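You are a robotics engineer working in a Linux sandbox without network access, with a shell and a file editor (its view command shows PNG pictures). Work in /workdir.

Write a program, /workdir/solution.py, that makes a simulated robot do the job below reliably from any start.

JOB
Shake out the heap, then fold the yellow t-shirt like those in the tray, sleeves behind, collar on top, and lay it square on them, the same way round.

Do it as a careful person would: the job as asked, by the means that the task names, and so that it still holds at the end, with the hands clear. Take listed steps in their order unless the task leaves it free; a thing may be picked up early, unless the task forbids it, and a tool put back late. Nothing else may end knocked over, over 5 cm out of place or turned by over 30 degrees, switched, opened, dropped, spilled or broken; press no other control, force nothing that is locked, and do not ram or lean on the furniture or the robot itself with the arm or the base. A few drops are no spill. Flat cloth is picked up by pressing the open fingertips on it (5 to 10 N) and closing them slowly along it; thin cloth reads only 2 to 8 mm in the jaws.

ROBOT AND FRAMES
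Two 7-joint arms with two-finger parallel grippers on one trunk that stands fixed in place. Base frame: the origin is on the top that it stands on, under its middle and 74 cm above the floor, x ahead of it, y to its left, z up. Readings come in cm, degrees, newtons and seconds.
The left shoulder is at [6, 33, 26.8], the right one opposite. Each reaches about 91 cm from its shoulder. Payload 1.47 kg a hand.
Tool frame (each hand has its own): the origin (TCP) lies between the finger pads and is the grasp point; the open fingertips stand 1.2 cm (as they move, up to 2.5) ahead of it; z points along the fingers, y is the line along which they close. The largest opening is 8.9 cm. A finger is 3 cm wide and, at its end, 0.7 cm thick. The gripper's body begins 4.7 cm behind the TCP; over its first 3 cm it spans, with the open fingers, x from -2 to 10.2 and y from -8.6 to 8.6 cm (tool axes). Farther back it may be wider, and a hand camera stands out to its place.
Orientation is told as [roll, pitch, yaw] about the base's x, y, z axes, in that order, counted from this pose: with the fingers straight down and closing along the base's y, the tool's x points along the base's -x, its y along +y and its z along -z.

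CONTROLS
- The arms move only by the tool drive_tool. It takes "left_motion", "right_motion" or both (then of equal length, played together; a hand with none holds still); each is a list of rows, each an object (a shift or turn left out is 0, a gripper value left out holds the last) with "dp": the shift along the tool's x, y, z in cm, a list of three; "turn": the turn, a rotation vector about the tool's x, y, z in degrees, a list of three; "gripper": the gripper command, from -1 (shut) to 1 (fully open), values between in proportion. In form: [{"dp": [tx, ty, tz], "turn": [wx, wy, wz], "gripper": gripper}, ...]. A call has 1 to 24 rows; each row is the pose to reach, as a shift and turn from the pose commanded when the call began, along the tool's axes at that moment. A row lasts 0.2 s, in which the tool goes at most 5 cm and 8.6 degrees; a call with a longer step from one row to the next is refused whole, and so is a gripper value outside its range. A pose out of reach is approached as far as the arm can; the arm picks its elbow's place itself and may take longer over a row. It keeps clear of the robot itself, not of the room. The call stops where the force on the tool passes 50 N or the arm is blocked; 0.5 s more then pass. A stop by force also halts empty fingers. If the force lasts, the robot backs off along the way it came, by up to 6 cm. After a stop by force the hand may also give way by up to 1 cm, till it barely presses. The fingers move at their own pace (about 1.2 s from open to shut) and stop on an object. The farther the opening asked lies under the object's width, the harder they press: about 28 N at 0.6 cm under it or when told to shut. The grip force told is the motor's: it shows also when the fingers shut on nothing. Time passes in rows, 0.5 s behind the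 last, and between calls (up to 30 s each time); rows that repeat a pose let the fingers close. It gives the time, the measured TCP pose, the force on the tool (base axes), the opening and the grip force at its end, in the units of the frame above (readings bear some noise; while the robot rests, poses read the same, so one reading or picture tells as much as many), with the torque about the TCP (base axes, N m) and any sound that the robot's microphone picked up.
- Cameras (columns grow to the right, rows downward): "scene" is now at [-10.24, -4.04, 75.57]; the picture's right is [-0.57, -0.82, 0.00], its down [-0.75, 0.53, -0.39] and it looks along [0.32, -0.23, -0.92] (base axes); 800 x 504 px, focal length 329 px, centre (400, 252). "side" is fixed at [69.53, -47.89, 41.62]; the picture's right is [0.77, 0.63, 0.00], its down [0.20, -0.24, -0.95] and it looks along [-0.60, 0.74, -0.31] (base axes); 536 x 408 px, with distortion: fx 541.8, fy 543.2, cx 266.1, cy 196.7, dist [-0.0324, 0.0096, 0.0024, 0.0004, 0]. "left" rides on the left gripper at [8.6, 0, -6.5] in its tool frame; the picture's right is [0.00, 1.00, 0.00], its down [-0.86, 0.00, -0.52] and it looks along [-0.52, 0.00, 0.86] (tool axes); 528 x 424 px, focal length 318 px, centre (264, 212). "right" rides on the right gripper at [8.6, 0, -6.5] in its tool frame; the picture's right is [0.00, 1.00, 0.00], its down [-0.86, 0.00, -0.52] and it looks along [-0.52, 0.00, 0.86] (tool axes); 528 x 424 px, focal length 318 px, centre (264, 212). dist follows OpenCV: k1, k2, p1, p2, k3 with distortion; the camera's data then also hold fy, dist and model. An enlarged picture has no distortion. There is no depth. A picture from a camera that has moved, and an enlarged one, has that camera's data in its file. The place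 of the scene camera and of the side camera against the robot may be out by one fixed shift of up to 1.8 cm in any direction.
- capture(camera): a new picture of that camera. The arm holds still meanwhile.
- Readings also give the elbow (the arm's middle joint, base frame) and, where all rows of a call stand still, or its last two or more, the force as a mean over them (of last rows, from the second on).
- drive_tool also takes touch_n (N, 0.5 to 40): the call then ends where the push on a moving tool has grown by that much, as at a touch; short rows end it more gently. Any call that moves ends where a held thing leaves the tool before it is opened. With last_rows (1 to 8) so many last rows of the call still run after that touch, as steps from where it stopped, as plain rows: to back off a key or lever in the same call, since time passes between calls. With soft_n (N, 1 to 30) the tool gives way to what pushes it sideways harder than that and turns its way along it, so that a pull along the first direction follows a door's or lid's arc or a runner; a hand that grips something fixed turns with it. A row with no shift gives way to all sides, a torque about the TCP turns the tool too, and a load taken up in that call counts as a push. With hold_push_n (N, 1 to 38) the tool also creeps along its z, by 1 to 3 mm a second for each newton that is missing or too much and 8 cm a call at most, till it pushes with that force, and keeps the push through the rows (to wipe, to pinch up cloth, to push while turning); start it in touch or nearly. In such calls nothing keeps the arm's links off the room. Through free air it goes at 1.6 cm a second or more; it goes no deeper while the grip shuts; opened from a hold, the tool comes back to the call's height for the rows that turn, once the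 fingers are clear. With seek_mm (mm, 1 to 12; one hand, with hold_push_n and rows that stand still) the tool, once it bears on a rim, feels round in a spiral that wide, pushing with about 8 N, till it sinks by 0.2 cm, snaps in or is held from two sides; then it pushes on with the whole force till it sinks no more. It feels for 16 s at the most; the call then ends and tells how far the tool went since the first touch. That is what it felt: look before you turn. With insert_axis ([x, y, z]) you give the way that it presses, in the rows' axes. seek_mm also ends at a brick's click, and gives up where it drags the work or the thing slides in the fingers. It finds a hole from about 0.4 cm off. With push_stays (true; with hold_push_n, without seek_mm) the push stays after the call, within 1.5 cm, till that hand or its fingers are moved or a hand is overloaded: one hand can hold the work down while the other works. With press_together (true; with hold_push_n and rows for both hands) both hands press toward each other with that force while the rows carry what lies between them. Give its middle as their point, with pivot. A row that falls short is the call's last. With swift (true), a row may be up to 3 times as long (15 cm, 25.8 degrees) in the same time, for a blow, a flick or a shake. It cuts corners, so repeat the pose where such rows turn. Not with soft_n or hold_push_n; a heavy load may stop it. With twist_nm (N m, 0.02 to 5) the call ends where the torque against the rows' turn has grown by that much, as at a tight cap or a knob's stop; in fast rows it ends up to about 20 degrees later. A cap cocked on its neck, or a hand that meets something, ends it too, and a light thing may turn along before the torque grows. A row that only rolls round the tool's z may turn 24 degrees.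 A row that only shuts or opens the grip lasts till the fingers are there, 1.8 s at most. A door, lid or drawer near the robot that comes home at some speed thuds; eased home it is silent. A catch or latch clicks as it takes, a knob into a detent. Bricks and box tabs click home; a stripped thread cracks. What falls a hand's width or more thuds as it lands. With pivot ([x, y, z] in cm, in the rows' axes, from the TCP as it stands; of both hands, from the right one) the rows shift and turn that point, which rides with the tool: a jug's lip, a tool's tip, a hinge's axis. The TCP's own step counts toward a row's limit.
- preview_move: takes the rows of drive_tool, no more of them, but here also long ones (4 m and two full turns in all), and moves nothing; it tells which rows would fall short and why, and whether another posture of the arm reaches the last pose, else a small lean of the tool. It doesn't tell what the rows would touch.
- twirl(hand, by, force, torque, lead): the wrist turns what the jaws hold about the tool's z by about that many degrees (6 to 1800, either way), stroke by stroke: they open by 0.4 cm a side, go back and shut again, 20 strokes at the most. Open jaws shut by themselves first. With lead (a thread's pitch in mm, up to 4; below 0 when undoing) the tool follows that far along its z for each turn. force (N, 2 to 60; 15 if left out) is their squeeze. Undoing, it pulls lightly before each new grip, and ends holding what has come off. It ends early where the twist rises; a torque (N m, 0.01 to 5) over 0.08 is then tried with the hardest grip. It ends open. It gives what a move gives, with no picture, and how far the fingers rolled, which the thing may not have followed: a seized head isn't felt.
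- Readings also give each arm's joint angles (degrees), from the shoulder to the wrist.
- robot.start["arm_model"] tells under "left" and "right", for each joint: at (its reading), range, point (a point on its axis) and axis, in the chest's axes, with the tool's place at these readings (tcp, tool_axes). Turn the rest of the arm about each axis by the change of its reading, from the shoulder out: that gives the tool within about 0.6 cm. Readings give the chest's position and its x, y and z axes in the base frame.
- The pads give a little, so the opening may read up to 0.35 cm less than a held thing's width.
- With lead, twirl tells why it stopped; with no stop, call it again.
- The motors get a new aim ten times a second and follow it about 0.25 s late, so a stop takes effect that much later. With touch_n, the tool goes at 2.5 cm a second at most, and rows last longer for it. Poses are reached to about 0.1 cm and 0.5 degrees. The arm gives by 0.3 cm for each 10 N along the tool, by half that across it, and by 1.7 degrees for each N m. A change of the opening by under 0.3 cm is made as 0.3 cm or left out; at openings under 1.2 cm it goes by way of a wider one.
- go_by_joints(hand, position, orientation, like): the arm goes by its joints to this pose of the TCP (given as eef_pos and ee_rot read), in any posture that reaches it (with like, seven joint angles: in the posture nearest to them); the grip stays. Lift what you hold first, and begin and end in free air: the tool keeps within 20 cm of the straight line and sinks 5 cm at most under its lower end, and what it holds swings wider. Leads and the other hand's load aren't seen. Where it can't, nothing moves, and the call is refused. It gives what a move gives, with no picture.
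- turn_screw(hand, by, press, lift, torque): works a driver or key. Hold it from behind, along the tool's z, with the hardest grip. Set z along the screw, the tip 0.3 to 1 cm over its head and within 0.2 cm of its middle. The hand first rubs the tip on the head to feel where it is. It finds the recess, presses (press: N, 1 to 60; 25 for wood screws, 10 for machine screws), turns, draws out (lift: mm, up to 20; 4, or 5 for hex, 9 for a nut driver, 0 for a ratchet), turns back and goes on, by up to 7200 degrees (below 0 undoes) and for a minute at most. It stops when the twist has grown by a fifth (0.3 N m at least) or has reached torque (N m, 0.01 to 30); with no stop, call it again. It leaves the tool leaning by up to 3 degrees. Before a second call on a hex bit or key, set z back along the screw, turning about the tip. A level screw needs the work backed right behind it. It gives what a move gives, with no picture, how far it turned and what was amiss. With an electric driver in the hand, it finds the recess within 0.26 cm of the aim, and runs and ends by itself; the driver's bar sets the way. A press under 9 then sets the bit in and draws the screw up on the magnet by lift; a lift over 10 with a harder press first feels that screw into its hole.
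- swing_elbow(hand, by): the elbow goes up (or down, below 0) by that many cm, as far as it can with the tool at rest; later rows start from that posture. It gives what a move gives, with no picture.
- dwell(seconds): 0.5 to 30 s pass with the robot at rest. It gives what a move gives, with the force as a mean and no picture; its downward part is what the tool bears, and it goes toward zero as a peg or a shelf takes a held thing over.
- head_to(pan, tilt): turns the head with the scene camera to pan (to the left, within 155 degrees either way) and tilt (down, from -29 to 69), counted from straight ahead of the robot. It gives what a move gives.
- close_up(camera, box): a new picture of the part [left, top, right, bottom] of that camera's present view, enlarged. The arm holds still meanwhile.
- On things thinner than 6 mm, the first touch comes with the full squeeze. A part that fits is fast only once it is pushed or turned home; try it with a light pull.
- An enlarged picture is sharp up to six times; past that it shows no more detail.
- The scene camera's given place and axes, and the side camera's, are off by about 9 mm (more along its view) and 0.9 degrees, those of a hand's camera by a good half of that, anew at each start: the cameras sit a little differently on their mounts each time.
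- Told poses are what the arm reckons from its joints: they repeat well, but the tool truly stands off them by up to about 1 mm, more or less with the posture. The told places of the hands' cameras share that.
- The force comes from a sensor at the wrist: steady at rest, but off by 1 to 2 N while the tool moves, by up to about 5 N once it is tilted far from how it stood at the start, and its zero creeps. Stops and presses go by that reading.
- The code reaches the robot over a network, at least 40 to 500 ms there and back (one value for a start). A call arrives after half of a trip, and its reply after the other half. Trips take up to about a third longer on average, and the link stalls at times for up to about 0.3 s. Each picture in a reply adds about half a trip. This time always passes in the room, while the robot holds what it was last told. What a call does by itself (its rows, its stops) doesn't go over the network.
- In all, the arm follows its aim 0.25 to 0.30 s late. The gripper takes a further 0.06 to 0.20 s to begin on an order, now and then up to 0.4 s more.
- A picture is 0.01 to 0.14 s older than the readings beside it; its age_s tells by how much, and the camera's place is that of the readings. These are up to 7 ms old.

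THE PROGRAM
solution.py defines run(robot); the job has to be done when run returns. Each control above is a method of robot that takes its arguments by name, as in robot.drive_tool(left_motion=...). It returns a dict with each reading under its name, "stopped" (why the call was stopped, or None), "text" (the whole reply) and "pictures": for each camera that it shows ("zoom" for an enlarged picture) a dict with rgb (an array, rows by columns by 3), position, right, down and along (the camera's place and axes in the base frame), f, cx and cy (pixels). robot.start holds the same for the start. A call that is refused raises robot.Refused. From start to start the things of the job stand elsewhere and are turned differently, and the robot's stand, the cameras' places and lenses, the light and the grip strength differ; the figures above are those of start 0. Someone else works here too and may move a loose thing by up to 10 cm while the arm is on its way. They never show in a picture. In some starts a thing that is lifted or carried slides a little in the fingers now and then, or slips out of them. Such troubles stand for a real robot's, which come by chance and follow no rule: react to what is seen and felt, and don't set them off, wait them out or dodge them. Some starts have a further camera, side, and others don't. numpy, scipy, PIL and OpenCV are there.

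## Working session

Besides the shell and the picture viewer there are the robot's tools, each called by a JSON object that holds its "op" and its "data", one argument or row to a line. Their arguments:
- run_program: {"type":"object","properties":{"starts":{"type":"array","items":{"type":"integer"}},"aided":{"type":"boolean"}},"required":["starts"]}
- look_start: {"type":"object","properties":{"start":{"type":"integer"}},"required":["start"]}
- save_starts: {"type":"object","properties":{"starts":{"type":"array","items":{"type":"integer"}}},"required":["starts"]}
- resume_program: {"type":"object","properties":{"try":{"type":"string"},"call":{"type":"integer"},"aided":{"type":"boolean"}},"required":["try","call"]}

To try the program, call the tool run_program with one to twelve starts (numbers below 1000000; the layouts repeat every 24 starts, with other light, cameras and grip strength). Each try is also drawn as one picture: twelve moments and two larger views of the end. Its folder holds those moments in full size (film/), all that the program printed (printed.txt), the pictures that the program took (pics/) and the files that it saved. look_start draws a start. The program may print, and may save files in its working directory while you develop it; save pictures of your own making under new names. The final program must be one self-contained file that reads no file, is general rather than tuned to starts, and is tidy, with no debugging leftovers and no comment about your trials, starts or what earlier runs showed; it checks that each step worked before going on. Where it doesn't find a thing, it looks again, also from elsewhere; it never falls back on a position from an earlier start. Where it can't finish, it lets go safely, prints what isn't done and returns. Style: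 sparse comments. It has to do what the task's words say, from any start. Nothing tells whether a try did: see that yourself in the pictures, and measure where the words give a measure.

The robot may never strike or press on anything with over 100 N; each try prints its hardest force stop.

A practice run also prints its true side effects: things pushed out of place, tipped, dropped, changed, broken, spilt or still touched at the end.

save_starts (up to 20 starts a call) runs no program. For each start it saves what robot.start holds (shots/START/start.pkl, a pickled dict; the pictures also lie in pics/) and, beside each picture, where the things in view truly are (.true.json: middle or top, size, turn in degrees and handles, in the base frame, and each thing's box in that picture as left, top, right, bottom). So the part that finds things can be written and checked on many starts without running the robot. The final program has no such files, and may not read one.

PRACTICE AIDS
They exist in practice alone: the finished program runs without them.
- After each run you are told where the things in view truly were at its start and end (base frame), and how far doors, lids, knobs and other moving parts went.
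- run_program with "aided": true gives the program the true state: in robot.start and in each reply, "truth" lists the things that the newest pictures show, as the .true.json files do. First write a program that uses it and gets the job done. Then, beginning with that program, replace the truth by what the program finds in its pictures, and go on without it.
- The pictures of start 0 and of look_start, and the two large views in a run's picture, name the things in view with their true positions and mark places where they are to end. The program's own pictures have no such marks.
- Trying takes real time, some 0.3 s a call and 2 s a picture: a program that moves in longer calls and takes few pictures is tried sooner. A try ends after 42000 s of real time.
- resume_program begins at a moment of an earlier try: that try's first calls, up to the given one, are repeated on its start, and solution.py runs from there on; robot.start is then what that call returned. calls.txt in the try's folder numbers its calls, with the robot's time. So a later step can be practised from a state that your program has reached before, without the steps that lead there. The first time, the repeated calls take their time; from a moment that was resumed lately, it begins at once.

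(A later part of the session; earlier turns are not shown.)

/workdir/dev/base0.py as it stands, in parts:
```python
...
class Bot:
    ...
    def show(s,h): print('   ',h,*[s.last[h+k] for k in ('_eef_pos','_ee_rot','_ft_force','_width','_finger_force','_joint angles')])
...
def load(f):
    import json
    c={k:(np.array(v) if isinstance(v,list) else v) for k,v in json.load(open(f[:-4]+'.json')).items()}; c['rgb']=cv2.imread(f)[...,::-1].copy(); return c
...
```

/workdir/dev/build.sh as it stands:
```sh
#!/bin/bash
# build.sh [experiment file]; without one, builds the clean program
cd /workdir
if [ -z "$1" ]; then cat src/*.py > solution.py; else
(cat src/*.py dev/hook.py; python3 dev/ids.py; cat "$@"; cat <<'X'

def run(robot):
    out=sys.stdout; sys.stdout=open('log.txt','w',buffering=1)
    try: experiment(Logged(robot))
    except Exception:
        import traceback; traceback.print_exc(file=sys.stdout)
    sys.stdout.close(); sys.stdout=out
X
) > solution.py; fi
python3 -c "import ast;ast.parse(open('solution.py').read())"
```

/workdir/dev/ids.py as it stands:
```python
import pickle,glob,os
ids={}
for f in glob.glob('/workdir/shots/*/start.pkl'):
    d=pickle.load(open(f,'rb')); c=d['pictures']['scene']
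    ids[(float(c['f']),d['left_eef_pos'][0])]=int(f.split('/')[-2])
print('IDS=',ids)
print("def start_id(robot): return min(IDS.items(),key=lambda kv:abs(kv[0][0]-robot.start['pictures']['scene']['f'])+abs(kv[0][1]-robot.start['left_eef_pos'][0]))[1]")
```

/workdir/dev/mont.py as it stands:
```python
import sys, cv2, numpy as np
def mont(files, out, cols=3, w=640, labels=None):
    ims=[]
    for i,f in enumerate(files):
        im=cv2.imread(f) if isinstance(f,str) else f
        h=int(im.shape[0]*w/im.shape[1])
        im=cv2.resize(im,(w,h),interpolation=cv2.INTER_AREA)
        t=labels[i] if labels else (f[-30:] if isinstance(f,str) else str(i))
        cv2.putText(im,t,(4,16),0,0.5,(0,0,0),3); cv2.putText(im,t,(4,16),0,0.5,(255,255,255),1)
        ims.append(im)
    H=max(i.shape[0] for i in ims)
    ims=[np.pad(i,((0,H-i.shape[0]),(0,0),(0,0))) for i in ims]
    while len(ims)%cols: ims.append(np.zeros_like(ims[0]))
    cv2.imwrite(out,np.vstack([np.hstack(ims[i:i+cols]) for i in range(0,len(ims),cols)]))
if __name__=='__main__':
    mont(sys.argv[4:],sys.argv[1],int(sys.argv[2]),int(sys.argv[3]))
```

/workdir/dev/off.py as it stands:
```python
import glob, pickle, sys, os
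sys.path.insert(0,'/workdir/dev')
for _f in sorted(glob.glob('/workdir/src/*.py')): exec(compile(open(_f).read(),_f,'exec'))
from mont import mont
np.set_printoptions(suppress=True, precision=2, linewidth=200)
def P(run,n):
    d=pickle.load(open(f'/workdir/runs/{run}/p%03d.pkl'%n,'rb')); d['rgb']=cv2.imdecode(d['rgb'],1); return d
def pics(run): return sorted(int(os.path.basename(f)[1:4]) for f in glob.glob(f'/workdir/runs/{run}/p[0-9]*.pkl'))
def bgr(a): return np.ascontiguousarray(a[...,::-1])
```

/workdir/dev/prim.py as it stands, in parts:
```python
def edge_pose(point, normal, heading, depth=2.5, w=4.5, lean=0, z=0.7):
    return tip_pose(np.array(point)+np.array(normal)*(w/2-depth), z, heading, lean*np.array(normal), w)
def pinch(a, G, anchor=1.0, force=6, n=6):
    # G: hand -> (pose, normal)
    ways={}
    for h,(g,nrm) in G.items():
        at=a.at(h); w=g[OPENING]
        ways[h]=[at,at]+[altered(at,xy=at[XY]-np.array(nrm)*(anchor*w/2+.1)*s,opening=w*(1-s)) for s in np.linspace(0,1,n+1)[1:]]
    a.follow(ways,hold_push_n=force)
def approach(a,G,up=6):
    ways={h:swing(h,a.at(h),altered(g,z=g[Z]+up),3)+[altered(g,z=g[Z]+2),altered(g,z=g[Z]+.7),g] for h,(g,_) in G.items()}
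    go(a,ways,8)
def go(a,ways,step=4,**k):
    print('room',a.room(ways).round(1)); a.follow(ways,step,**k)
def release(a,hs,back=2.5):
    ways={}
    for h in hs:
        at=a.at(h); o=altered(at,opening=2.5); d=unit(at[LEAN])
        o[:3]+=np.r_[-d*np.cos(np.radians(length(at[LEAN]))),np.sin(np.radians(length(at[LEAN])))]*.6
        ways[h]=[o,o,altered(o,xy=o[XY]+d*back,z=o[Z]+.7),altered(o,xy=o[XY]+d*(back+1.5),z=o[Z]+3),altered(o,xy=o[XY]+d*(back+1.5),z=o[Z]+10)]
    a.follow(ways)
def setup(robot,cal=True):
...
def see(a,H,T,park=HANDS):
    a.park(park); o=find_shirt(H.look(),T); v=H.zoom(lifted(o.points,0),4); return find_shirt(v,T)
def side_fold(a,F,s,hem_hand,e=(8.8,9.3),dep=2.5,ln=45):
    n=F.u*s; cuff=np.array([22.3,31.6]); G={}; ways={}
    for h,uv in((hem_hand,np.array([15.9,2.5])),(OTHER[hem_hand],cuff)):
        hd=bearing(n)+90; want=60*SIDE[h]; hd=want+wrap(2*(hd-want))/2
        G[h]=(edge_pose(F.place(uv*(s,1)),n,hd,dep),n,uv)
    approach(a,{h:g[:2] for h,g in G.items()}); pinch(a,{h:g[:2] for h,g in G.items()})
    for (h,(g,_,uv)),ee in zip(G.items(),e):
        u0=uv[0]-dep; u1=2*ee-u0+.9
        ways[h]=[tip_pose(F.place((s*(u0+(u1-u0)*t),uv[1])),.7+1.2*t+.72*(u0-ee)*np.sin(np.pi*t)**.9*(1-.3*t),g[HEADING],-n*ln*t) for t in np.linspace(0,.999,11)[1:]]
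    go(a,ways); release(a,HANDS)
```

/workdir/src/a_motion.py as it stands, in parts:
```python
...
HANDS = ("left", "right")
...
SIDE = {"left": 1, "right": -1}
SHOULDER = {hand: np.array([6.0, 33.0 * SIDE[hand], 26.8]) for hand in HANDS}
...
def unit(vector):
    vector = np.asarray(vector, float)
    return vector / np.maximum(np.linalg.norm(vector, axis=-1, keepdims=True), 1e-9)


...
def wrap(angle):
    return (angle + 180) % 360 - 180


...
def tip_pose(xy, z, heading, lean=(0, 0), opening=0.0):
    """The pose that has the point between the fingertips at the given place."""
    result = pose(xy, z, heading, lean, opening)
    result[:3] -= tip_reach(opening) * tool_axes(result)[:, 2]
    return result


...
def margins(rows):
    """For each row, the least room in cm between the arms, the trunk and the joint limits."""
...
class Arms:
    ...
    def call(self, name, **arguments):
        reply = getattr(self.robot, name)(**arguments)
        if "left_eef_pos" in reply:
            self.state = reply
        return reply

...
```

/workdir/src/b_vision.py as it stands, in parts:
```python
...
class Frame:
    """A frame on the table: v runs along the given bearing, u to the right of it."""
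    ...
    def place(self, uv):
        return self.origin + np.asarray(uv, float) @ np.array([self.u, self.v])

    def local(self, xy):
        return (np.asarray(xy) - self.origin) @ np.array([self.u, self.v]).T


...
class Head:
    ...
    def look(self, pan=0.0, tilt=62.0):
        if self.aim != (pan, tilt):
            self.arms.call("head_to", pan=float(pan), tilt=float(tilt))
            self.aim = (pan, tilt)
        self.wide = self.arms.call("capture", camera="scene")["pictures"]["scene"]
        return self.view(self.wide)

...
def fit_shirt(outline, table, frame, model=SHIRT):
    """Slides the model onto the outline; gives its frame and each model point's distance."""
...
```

View /workdir/view/a.jpg

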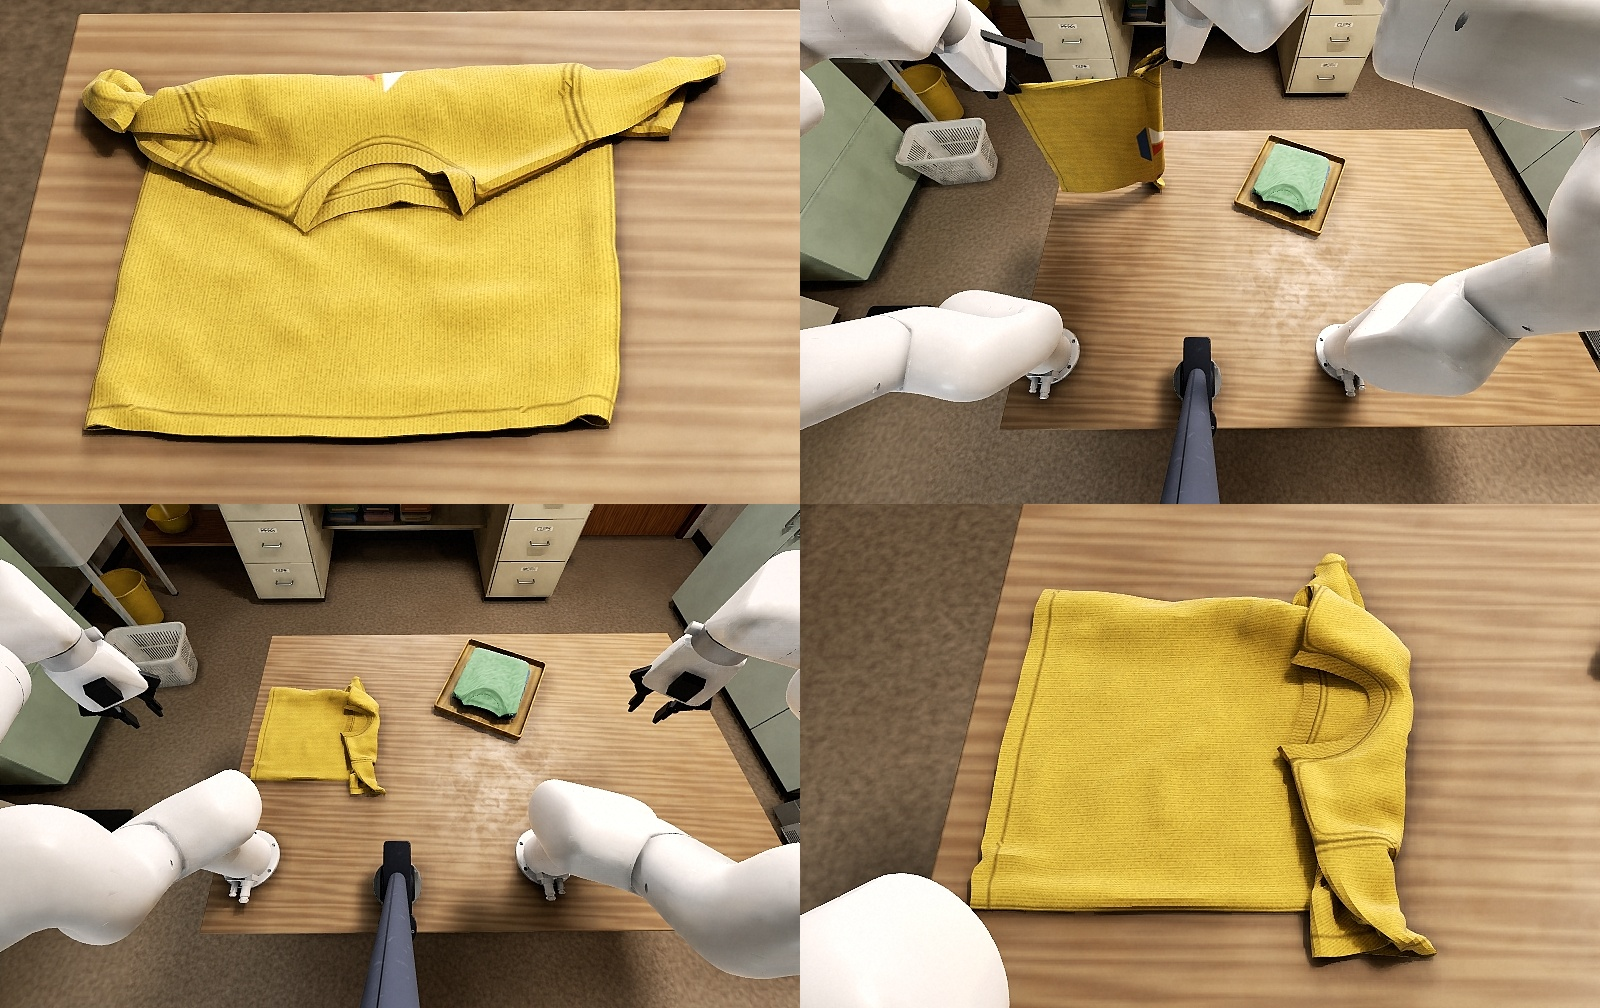

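View /workdir/runs/009_start9/film.png

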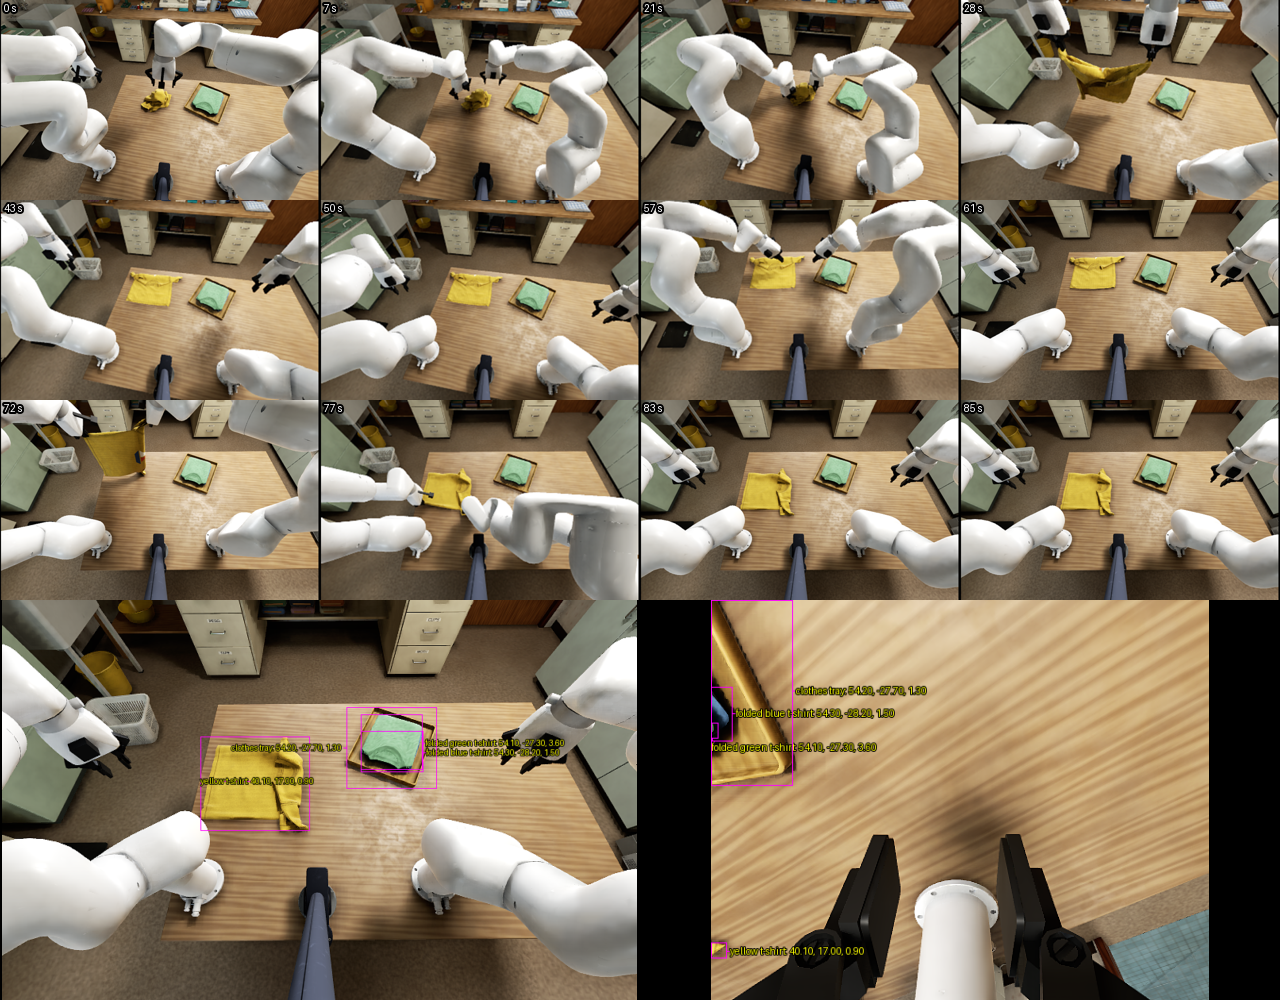

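```bash
cd /workdir; cat >> dev/prim.py <<'E'
def eased(hand, xy, z, heading, lean=(0,0), opening=0.0):
    out=unit(np.asarray(xy,float)-SHOULDER[hand][:2])
    ex=np.arange(-70,41,2.5)
    ps=np.array([tip_pose(xy,z,heading,np.array(lean)+e*out,opening) for e in ex])
    m=margins({hand:ps})
    return ps[np.argmax(np.minimum(m,2.5)-0.01*np.abs(ex))]
CAL9=[-0.291, 0.653, 0.377, -0.071, -0.108, 0.199, 0.189, 0.071, -0.124]
def pair(F,half,v,z,hd,ln=0,sg={'left':-1,'right':1}):
    return {h:eased(h,F.place((sg[h]*half,v)),z,F.angle+hd[h],-ln*F.v) for h in HANDS}
def seq(ps): return {h:[p[h] for p in ps] for h in ps[0]}
E
cat > dev/e3.py <<'E'
def plan(half,hd):
    F0=Frame((42,18),0); F1=Frame((42,8),-20); F2=Frame((35,30),-90)
    up=seq([pair(F0,half,6,15,hd),pair(F0,half,6,32,hd),pair(F1,half,0,50,hd)])
    sh=seq([pair(F1,half,v,z,hd) for v,z in((0,50),(7,46),(7,46),(-3,51),(-3,51),(7,46),(7,46),(0,50),(0,50),(0,50))])
    lay=seq([pair(Frame((39,-2),-55),half,0,48,hd),pair(F2,half,46,46,hd),pair(F2,half,36,37,hd,10),pair(F2,half,14,12,hd,25),pair(F2,half,6,4,hd,30),pair(F2,half,1.5,1.2,hd,30)])
    return up,sh,lay
def experiment(robot):
    a,H,T=setup(robot,CAL9)
    n=np.array([-1.,0]); hd={'left':90,'right':90}
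    G={'left':(edge_pose((41.4,34.2-2.2),n,hd['left']),n),'right':(edge_pose((41.5,2.6+2.2),n,hd['right']),n)}
    approach(a,G); pinch(a,G)
    up,sh,lay=plan(13.7,hd)
    go(a,up,6); H.look(); go(a,sh,12); H.look(); go(a,lay)
    release(a,HANDS); o=see(a,H,T)
    F,d=fit_shirt(o,T,Frame((35,30),-90)); print('fit',F.origin,F.angle,d.mean(),d.max())
    a.call('dwell',seconds=.5)
E
cat > /tmp/t.py <<'E'
exec(open('/workdir/dev/off.py').read()); exec(open('/workdir/dev/prim.py').read()); exec(open('/workdir/dev/e3.py').read())
for w in plan(13.7,{'left':90,'right':90}):
    print(margins({h:np.array(w[h]) for h in w})); print(np.c_[np.array(w['left'])[:,:6],np.array(w['right'])[:,:6]].round(0))
E
python3 /tmp/t.py; tail -5 runs/007_start9/calls.txt
```

```text
[13.32  6.15  3.28]
[[48. 32. 17. 90.  0.  0. 48.  4. 17. 90.  0.  0.]
 [48. 32. 34. 90.  0.  0. 48.  4. 34. 90.  0.  0.]
 [47. 21. 52. 70.  0. -0. 37. -5. 52. 70.  0.  0.]]
[3.28 3.12 3.12 3.39 3.39 3.12 3.12 3.28 3.28 3.28]
[[47. 21. 52. 70.  0. -0. 37. -5. 52. 70.  0.  0.]
 [53. 19. 48. 70. -2.  1. 44. -7. 48. 70.  0.  0.]
 [53. 19. 48. 70. -2.  1. 44. -7. 48. 70.  0.  0.]
 [44. 22. 53. 70.  0. -0. 34. -4. 53. 70.  0.  0.]
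 [44. 22. 53. 70.  0. -0. 34. -4. 53. 70.  0.  0.]
 [53. 19. 48. 70. -2.  1. 44. -7. 48. 70.  0.  0.]
 [53. 19. 48. 70. -2.  1. 44. -7. 48. 70.  0.  0.]
 [47. 21. 52. 70.  0. -0. 37. -5. 52. 70.  0.  0.]
 [47. 21. 52. 70.  0. -0. 37. -5. 52. 70.  0.  0.]
 [47. 21. 52. 70.  0. -0. 37. -5. 52. 70.  0.  0.]]
[3.29 2.68 5.08 1.   3.05 3.04]
[[ 50.   6.  50.  35.  -9.   5.  28. -10.  50.  35.   0.   0.]
 [ 48. -15.  48.   0. -16.  19.  21. -16.  48.   0.   0.   0.]
 [ 49.  -6.  39.   0.  -0.  10.  21.  -6.  39.   0.  -0.  10.]
 [ 49.  17.  14.   0.  -0.  25.  21.  17.  14.   0.  -0.  25.]
 [ 49.  25.   6.   0.  -0.  30.  21.  24.   6.   0. -10.  -9.]
 [ 49.  30.   3.   0.  -0.  30.  21.  28.   3.   0. -13. -21.]]
15 42.6 s drive_tool
16 42.9 s close_up
17 44.3 s dwell
18 45.6 s dwell
19 46.8 s dwell
```

```bash
cd /workdir; dev/build.sh dev/prim.py dev/e3.py; tail -25 solution.py
```

```text
    return {h:eased(h,F.place((sg[h]*half,v)),z,F.angle+hd[h],-ln*F.v) for h in HANDS}
def seq(ps): return {h:[p[h] for p in ps] for h in ps[0]}
def plan(half,hd):
    F0=Frame((42,18),0); F1=Frame((42,8),-20); F2=Frame((35,30),-90)
    up=seq([pair(F0,half,6,15,hd),pair(F0,half,6,32,hd),pair(F1,half,0,50,hd)])
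    sh=seq([pair(F1,half,v,z,hd) for v,z in((0,50),(7,46),(7,46),(-3,51),(-3,51),(7,46),(7,46),(0,50),(0,50),(0,50))])
    lay=seq([pair(Frame((39,-2),-55),half,0,48,hd),pair(F2,half,46,46,hd),pair(F2,half,36,37,hd,10),pair(F2,half,14,12,hd,25),pair(F2,half,6,4,hd,30),pair(F2,half,1.5,1.2,hd,30)])
    return up,sh,lay
def experiment(robot):
    a,H,T=setup(robot,CAL9)
    n=np.array([-1.,0]); hd={'left':90,'right':90}
    G={'left':(edge_pose((41.4,34.2-2.2),n,hd['left']),n),'right':(edge_pose((41.5,2.6+2.2),n,hd['right']),n)}
    approach(a,G); pinch(a,G)
    up,sh,lay=plan(13.7,hd)
    go(a,up,6); H.look(); go(a,sh,12); H.look(); go(a,lay)
    release(a,HANDS); o=see(a,H,T)
    F,d=fit_shirt(o,T,Frame((35,30),-90)); print('fit',F.origin,F.angle,d.mean(),d.max())
    a.call('dwell',seconds=.5)

def run(robot):
    out=sys.stdout; sys.stdout=open('log.txt','w',buffering=1)
    try: experiment(Logged(robot))
    except Exception:
        import traceback; traceback.print_exc(file=sys.stdout)
    sys.stdout.close(); sys.stdout=out
```

{"op": "resume_program", "data": {
  "try": "runs/007_start9",
  "call": 17,
  "aided": true
}}

```text
start 9: the program ran to its end; ended at 88 s after 20 calls; force stops 0; side effects: none; picture: runs/010_start9/film.png
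truly, at the start (base frame, cm): yellow t-shirt middle [50.7, 9.1, 3.2], its own corners (two of the hem, then the upper outer ends) [[58.6, 9.5, 0.1], [51.4, 8.6, 0.1], [45.8, 18.9, 0.1], [56.2, 1.4, 0.1]], the middle of its top edge [42.3, 11.3, 0.5], 20% lying open; folded green t-shirt middle [54.1, -27.3, 3.6], turned 65.0 degrees
truly, at the end (base frame, cm): yellow t-shirt middle [34.8, 8.0, 0.5], its own corners (two of the hem, then the upper outer ends) [[19.6, 30.5, 0.3], [50.3, 29.9, 0.3], [52.1, -1.9, 0.7], [14.4, -0.6, 0.1]], the middle of its top edge [34.3, -11.7, 0.5], 92% lying open; folded green t-shirt middle [54.1, -27.3, 3.6], turned 65.0 degrees; folded blue t-shirt middle [54.3, -28.2, 1.5], turned 63.0 degrees; clothes tray middle [54.2, -27.7, 1.3], turned -26.0 degrees
```

```bash
cd /workdir; cat > dev/show.py <<'E'
# show.py run [cols width] n n n   -> view/a.jpg ; negative n counts from the end
exec(open('/workdir/dev/off.py').read())
run=sys.argv[1]; cols=int(sys.argv[2]); w=int(sys.argv[3]); al=pics(run)
ns=[int(x) for x in sys.argv[4:]] or al
ns=[al[n] if n<0 else n for n in ns]
mont([bgr(P(run,n)['rgb']) for n in ns],'/workdir/view/a.jpg',cols,w,[str(n) for n in ns])
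E
cut -c1-170 runs/010_start9/log.txt | tail -36; python3 dev/show.py 010_start9 2 700 -4 -3 -2 -1
```

```text
#8 drive_tool [10] {'swift': True} T101 t 61.7  
     l [46.93, 21.04, 52.34] [-0.4, -0.1, -109.7] [0.2, 0.0, -0.4] 0.33 7.0 [-21   6  42  61  -4 116  90]
     r [37.19, -4.81, 52.25] [0.0, 0.0, -109.9] [0.0, 0.2, -0.3] 0.33 27.4 [ 13   2  31  64  -1 114 -27]
     T [[[36.5, -6.5, 49.6], [47.3, 22.7, 49.9], [45.1, 26.9, 16.2], [35.2, -9.6, 15.7]], [43.9, 7.8, 9.4], 0.13, 51.1]
#9 capture [] {'camera': 'scene'} T105 t None  
room 3.1
#10 drive_tool [10] {'swift': True} T152 t 65.8  
     l [46.63, 20.9, 52.42] [0.3, -0.2, -110.2] [0.4, -0.1, -0.5] 0.33 6.9 [-25   4  45  63  -3 114  89]
     r [37.36, -4.88, 52.37] [0.0, -0.1, -110.1] [-0.2, 0.1, -0.3] 0.33 28.2 [ 14   3  30  63  -2 115 -27]
     T [[[36.6, -6.6, 49.7], [47.1, 22.6, 49.9], [48.3, 22.7, 15.6], [37.2, -10.6, 15.6]], [46.0, 6.4, 9.3], 0.18, 51.2]
#11 capture [] {'camera': 'scene'} T156 t None  
room -1.0
#12 drive_tool [17] {} T208 t 70.4  
     l [48.79, -5.67, 39.33] [10.0, 0.0, 179.9] [0.1, -0.1, -0.2] 0.33 6.3 [ -4  27  63  70 -18  88  53]
     r [21.31, -5.58, 39.39] [10.1, -0.1, -179.9] [-0.2, -0.6, -0.8] 0.33 27.9 [ -4 -38  44 109  18 105  36]
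     T [[[19.5, -6.0, 36.8], [50.6, -5.9, 36.8], [52.2, -6.4, 2.4], [17.8, -1.4, 3.0]], [33.8, -13.2, 0.6], 0.23, 38.3]
#13 drive_tool [17] {} T288 t 76.5  
     l [48.48, 29.84, 3.37] [29.7, -0.3, 179.9] [0.1, -0.6, 0.1] 0.33 7.1 [ 13  18 -21 132  52  48 -48]
     r [20.93, 27.62, 3.41] [-21.0, 12.5, 177.4] [-0.1, -0.6, 0.2] 0.26 27.8 [-61 -46 138 109  53  19  44]
     ! the right wrist leant on something, up to 5 N
     T [[[19.7, 28.7, 0.7], [50.4, 28.6, 1.2], [52.1, -1.9, 0.7], [14.4, -0.6, 0.1]], [34.3, -11.7, 0.5], 0.9, 3.5]
#14 drive_tool [6] {} T309 t 78.6  
     l [48.48, 33.32, 13.63] [29.6, -0.2, 180.0] [0.0, -0.2, -0.3] 2.51 0.0 [ 11   5 -25 130  36  60 -36]
     r [19.07, 24.61, 13.68] [-21.3, 12.6, 177.5] [0.2, 0.1, -0.2] 2.48 0.0 [-43 -34 119 118  42  27  52]
     T [[[19.6, 30.5, 0.3], [50.3, 29.9, 0.3], [52.1, -1.9, 0.7], [14.4, -0.6, 0.1]], [34.3, -11.7, 0.5], 0.92, 3.4]
#15 drive_tool [12] {'swift': True} T316 t 82.4  
     l [29.95, 50.02, 23.91] [0.3, -0.1, -144.5] [0.1, -0.1, -0.3] 3.8 0.1 [-11 -39 -21 146 -13  71  13]
     r [30.09, -50.0, 23.99] [-0.1, -0.2, 144.8] [0.2, -0.1, -0.1] 4.12 0.0 [-59 -38  20 146  13  71 -12]
#16 go_by_joints [] {'hand': 'left'} T318 t 83.9  
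     l [30.0, 49.92, 23.95] [-0.2, 0.0, -144.5] [0.3, -0.1, -0.1] 3.8 0.0 [-35 -36   0 147   0  69   0]
#17 go_by_joints [] {'hand': 'right'} T321 t 85.4  
     r [29.96, -50.05, 24.04] [-0.1, 0.1, 144.8] [-0.2, 0.2, 0.3] 4.12 0.0 [-35 -36   0 147   0  69   0]
#18 capture [] {'camera': 'scene'} T322 t None  
#19 close_up [] {'camera': 'scene', 'box': [222, 165, 497, 338]} T324 t None  
fit [35.2 30.7] -91.38075477380221 0.783698998993376 3.950510774143198
#20 dwell [] {'seconds': 0.5} T326 t 87.6  
```

View /workdir/view/a.jpg

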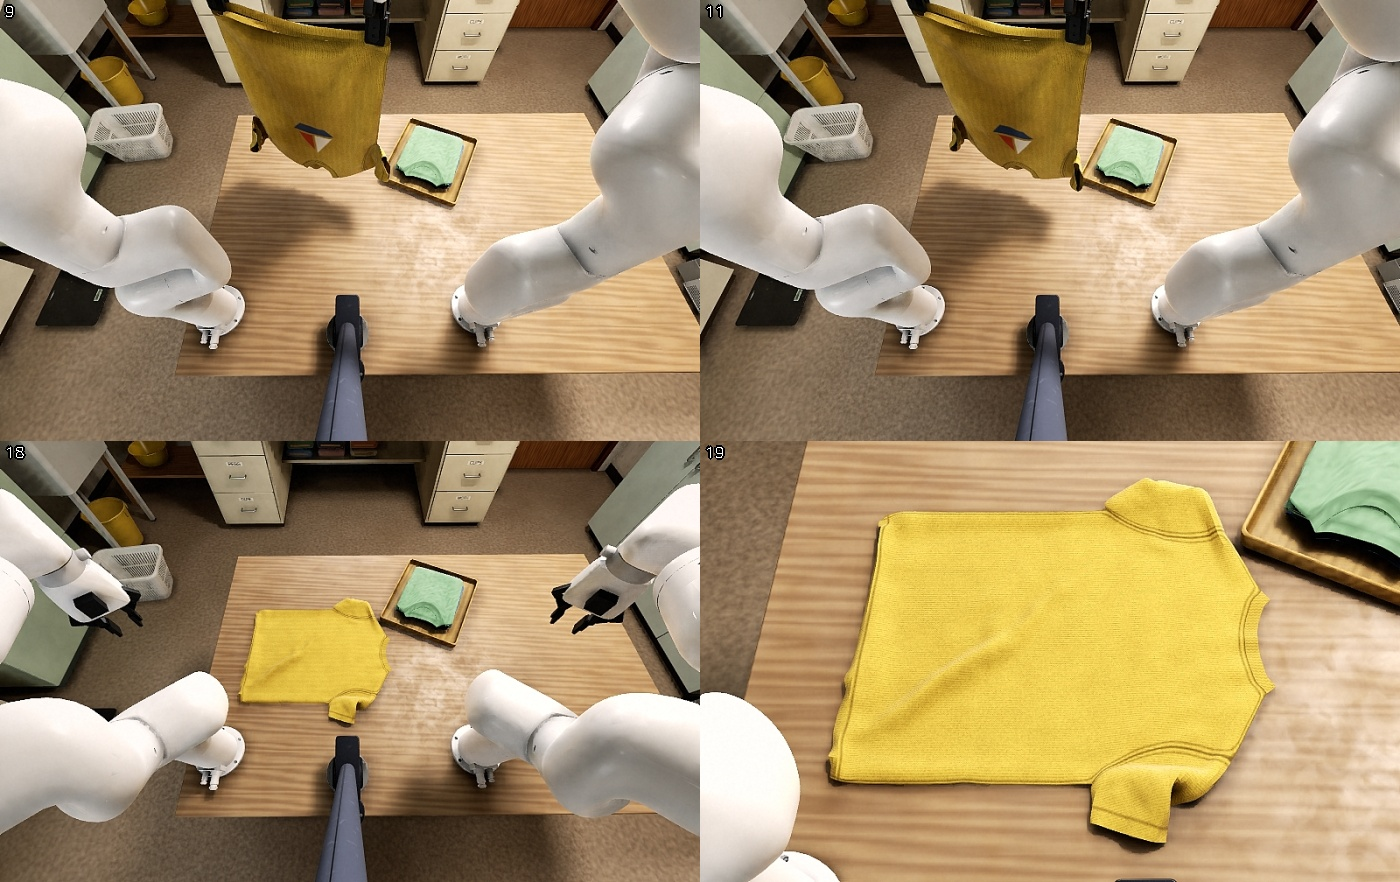

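```bash
cd /workdir; python3 - <<'E'
s=open('dev/prim.py').read()
s=s.replace("def side_fold(a,F,s,hem_hand,e=(8.8,9.3),dep=2.5,ln=45):\n    n=F.u*s; cuff=np.array([22.3,31.6]); G={}; ways={}","def side_fold(a,F,s,hem_hand,cuff,e=(8.8,9.3),dep=2.5,ln=35,want={'left':-60,'right':-60}):\n    n=F.u*s; G={}; ways={}")
s=s.replace("want=60*SIDE[h]; hd=want+wrap(2*(hd-want))/2","hd=want[h]+wrap(2*(hd-want[h]))/2")
s=s.replace("ways[h]=[tip_pose(F.place((s*(u0","ways[h]=[eased(h,F.place((s*(u0")
open('dev/prim.py','w').write(s)
E
cat > dev/e4.py <<'E'
def experiment(robot):
    a,H,T=setup(robot,CAL9); o=see(a,H,T)
    F,d=fit_shirt(o,T,Frame((35,30),-90)); L=F.local(o.points)
    c=L[np.argmin(L[:,0])]; print(c)
    side_fold(a,F,-1,'left',np.abs(c),want={'left':-60,'right':60}); o=see(a,H,T)
    a.call('capture',camera='side') if 'side' in robot.start.get('pictures',{}) else None
    a.call('dwell',seconds=.5)
E
dev/build.sh dev/prim.py dev/e4.py; tail -3 runs/010_start9/calls.txt
```

```text
35 85.7 s capture
36 86.1 s close_up
37 87.6 s dwell
```

{"op": "resume_program", "data": {
  "try": "runs/010_start9",
  "call": 37,
  "aided": true
}}

```text
start 9: the program ran to its end; ended at 109 s after 14 calls; force stops 0; side effects: none; picture: runs/011_start9/film.png
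truly, at the start (base frame, cm): yellow t-shirt middle [50.7, 9.1, 3.2], its own corners (two of the hem, then the upper outer ends) [[58.6, 9.5, 0.1], [51.4, 8.6, 0.1], [45.8, 18.9, 0.1], [56.2, 1.4, 0.1]], the middle of its top edge [42.3, 11.3, 0.5], 20% lying open; folded green t-shirt middle [54.1, -27.3, 3.6], turned 65.0 degrees
truly, at the end (base frame, cm): yellow t-shirt middle [32.4, 8.2, 0.6], its own corners (two of the hem, then the upper outer ends) [[19.6, 30.5, 0.3], [39.2, 30.3, 1.8], [37.9, -0.9, 1.5], [14.4, -0.6, 0.1]], the middle of its top edge [34.5, -11.6, 0.5], 73% lying open; folded green t-shirt middle [54.1, -27.3, 3.6], turned 65.0 degrees; folded blue t-shirt middle [54.3, -28.2, 1.5], turned 63.0 degrees; clothes tray middle [54.2, -27.7, 1.3], turned -26.0 degrees
```

```bash
cd /workdir; R=$(ls -t runs | head -1); echo $R; cut -c1-170 runs/$R/log.txt | tail -36; python3 dev/show.py $R 2 700 -2 -1
```

```text
011_start9
#1 head_to [] {'pan': 0.0, 'tilt': 62.0} T2 t 88.8  
#2 capture [] {'camera': 'scene'} T3 t None  
#3 capture [] {'camera': 'scene'} T5 t None  
#4 close_up [] {'camera': 'scene', 'box': [222, 165, 497, 338]} T7 t None  
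[-21.5  30.4]
room 7.2
#5 drive_tool [13] {'swift': True} T20 t 93.8  
     l [50.73, 27.78, 3.12] [0.0, 0.4, 88.5] [0.0, 0.2, 1.0] 4.39 0.5 [ -2  17   8 133  -4  30 -82]
     r [55.68, -0.07, 2.92] [-0.3, 0.2, -91.5] [-0.2, 0.2, 0.9] 4.39 0.1 [ 14  42  24  96 -21  47 -42]
     T [[[19.6, 30.5, 0.3], [50.3, 29.8, 0.2], [51.9, -1.9, 0.1], [14.4, -0.6, 0.1]], [34.4, -11.7, 0.5], 0.92, 3.4]
#6 drive_tool [8] {'hold_push_n': 6} T52 t 96.2  
     l [48.53, 27.82, 2.84] [-0.4, 0.3, 88.5] [1.8, -0.1, 5.3] 0.33 9.4 [ -2  14   9 138  -4  28 -82]
     r [53.63, 0.01, 2.9] [0.3, 0.3, -91.4] [1.4, -0.2, 4.8] 0.33 4.3 [ 14  38  24 101 -21  44 -40]
     T [[[19.6, 30.5, 0.3], [48.6, 30.0, 1.1], [51.8, -1.7, 0.3], [14.4, -0.6, 0.1]], [34.5, -11.6, 0.4], 0.91, 3.4]
room 5.4
#7 drive_tool [10] {} T118 t 100.4  
     l [38.73, 28.1, 3.83] [-34.5, 0.1, 88.7] [-0.5, -0.5, -0.5] 0.33 9.4 [-102   27   95  165 -135   25   26]
     r [33.44, 0.36, 3.79] [34.6, -0.1, -91.5] [0.0, 0.3, -0.3] 0.26 3.4 [ 39  12  20 142 -81  34  42]
     T [[[19.6, 30.5, 0.3], [40.1, 30.5, 2.5], [37.7, -0.9, 1.5], [14.4, -0.6, 0.1]], [34.5, -11.6, 0.5], 0.73, 3.4]
#8 drive_tool [6] {} T148 t 102.9  
     l [35.21, 28.25, 10.92] [-34.5, 0.0, 88.8] [-0.6, -0.5, -0.9] 2.51 0.1 [-166   36  154  179  -91    7  -16]
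     r [29.8, 0.38, 14.12] [34.5, -0.1, -91.4] [0.1, 0.1, -0.2] 2.48 0.1 [ 42 -10  24 148 -50  37  17]
     ! left hand out of reach, approached as far as the arm can: row 6 (row 6: the arm would meet the robot's body; short by 3.2 cm and 0.0 degrees)
     T [[[19.6, 30.5, 0.3], [39.2, 30.3, 1.8], [37.9, -0.9, 1.5], [14.4, -0.6, 0.1]], [34.5, -11.6, 0.5], 0.73, 3.4]
9 go_by_joints REFUSED it found no way there; nothing moved
#10 drive_tool [24] {} T151 t 104.2  
     l [35.25, 28.24, 10.93] [-34.6, 0.0, 88.7] [-0.7, -0.6, -0.7] 2.51 0.2 [-166   36  153  179  -91    7  -16]
     ! left hand out of reach, approached as far as the arm can: row 1 (row 1: the arm would meet the robot's body; short by 1.1 cm and 5.0 degrees)
#11 go_by_joints [] {'hand': 'right'} T156 t 106.7  
     r [29.95, -50.02, 24.02] [0.0, 0.0, 144.7] [0.6, 0.5, 0.1] 2.48 0.1 [-35 -36   0 147   0  69   0]
#12 capture [] {'camera': 'scene'} T157 t None  
#13 close_up [] {'camera': 'scene', 'box': [245, 195, 472, 338]} T158 t None  
#14 dwell [] {'seconds': 0.5} T161 t 108.8  
```

View /workdir/view/a.jpg

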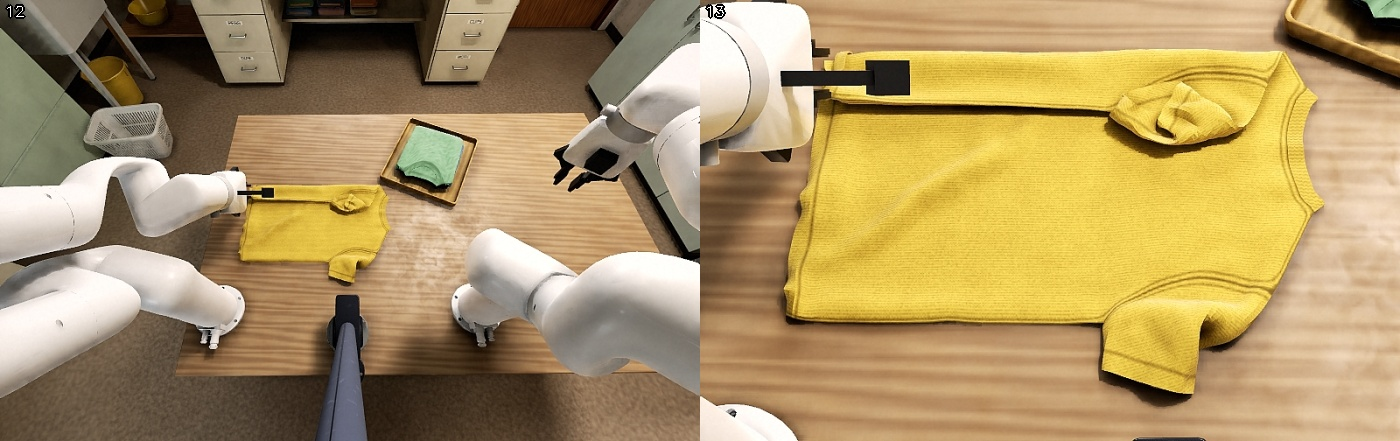

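```bash
cd /workdir; ls runs/007_start9/pics runs/007_start1/pics | grep png | tr '\n' ' '; cat > /tmp/v.py <<'E'
exec(open('/workdir/dev/off.py').read())
a=bgr(P('011_start9',13)['rgb'])[50:190,440:660]
f9=sorted(glob.glob('/workdir/runs/007_start9/pics/*zoom*.png')); f1=sorted(glob.glob('/workdir/runs/007_start1/pics/*zoom*.png'))
mont([cv2.resize(a,None,fx=3,fy=3,interpolation=cv2.INTER_CUBIC),f9[0],f1[0],f1[-1]],'/workdir/view/a.jpg',2,660)
E
python3 /tmp/v.py; grep -n "def experiment" -A45 runs/007_start9/solution.py | cut -c1-220 | head -70
```

```text
000_left.png 000_right.png 000_scene.png 000_side.png 004_scene.png 012_zoom.png 015_zoom.png 021_zoom.png 000_left.png 000_right.png 000_scene.png 000_side.png 005_scene.png 011_zoom.png 015_zoom.png 021_zoom.png 
```

View /workdir/view/a.jpg

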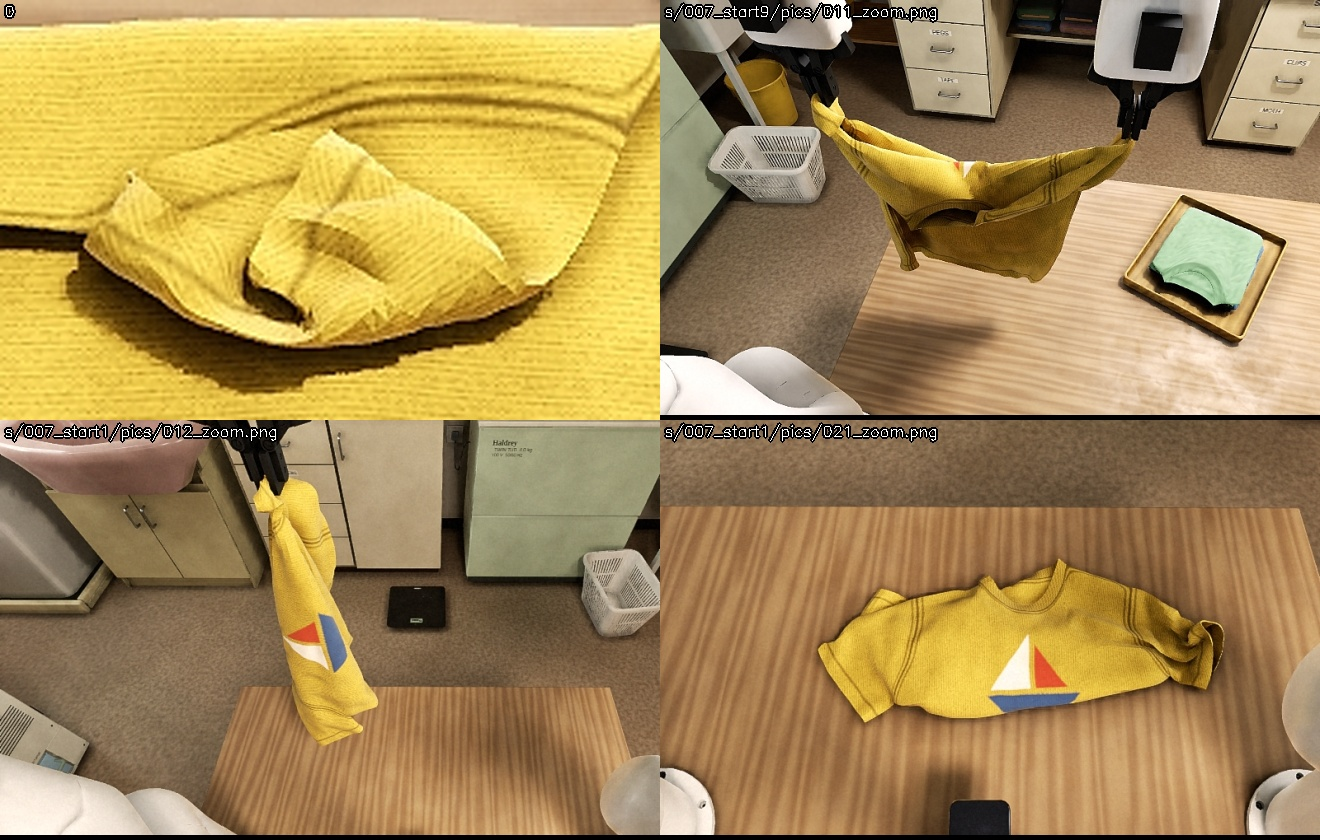

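```bash
cd /workdir
cat > /tmp/t.py <<'E'
exec(open('/workdir/dev/off.py').read())
s=pickle.load(open('/workdir/shots/1/start.pkl','rb'))
m=s['arm_model']
for h in HANDS:
    print(h)
    for k,v in m[h].items():
        if isinstance(v,list) and isinstance(v[0],dict):
            for j in v: print('  ',j)
        else: print(k,v)
print([t for t in P('011_start9',13)['truth'] if 'yellow' in t['name']])
E
python3 /tmp/t.py; python3 dev/show.py 008_start1 2 660 -1; grep -h preview runs/008_start1/log.txt | cut -c1-400 | tail -2
```

```text
left
at [37.88, -16.72, -15.4, 131.69, -4.82, 64.58, -154.83]
range [[-175.0, 175.0], [-116.0, 118.0], [-175.0, 175.0], [-3.0, 181.0], [-175.0, 175.0], [-95.0, 178.0], [-175.0, 175.0]]
point [[6.0, 33.0, 0.0], [6.0, 33.0, 0.0], [-0.65, 38.18, 28.06], [4.03, 36.3, 29.52], [35.29, 22.32, 21.77], [35.29, 22.32, 21.77], [42.16, 19.08, 12.07]]
axis [[0.0, 0.0, -1.0], [0.6141, 0.7893, 0.0], [0.2271, -0.1767, -0.9577], [0.3912, 0.9171, -0.0764], [-0.8171, 0.3844, 0.4298], [0.4255, 0.905, -0.0005], [0.0007, 0.0002, 1.0]]
slides [False, False, False, False, False, False, False]
tcp [42.15, 19.08, -2.91]
tool_axes [[-1.0, 0.0002, 0.0007], [0.0002, 1.0, -0.0002], [-0.0007, -0.0002, -1.0]]
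right
at [51.9, -9.75, -23.97, 124.27, -4.38, 64.61, -149.96]
range [[-175.0, 175.0], [-116.0, 118.0], [-175.0, 175.0], [-3.0, 181.0], [-175.0, 175.0], [-95.0, 178.0], [-175.0, 175.0]]
point [[6.0, -33.0, 0.0], [6.0, -33.0, 0.0], [2.94, -36.91, 28.88], [7.53, -34.5, 29.69], [37.48, -17.82, 22.05], [37.48, -17.82, 22.05], [44.07, -14.0, 12.36]]
axis [[0.0, 0.0, 1.0], [-0.7869, 0.617, 0.0], [-0.1045, -0.1333, 0.9855], [-0.472, 0.8789, 0.0688], [0.7822, 0.4535, -0.4271], [-0.5017, 0.8651, -0.0002], [0.0016, 0.0007, -1.0]]
slides [False, False, False, False, False, False, False]
tcp [44.09, -13.99, -2.61]
tool_axes [[-1.0, -0.0013, -0.0016], [-0.0013, 1.0, 0.0007], [0.0016, 0.0007, -1.0]]
[{'name': 'yellow t-shirt', 'centre': [32.4, 8.2, 0.6], 'corners': [[19.6, 30.5, 0.3], [13.1, -1.8, 0.3], [44.0, -10.4, 1.2], [43.5, 31.1, 0.8]], 'top_z': 3.4, 'own_corners': [[19.6, 30.5, 0.3], [39.2, 30.3, 1.8], [37.9, -0.9, 1.5], [14.4, -0.6, 0.1]], 'lies_open': 0.73, 'neck': [34.5, -11.6, 0.5]}]grep: runs/008_start1/log.txt: No such file or directory
```

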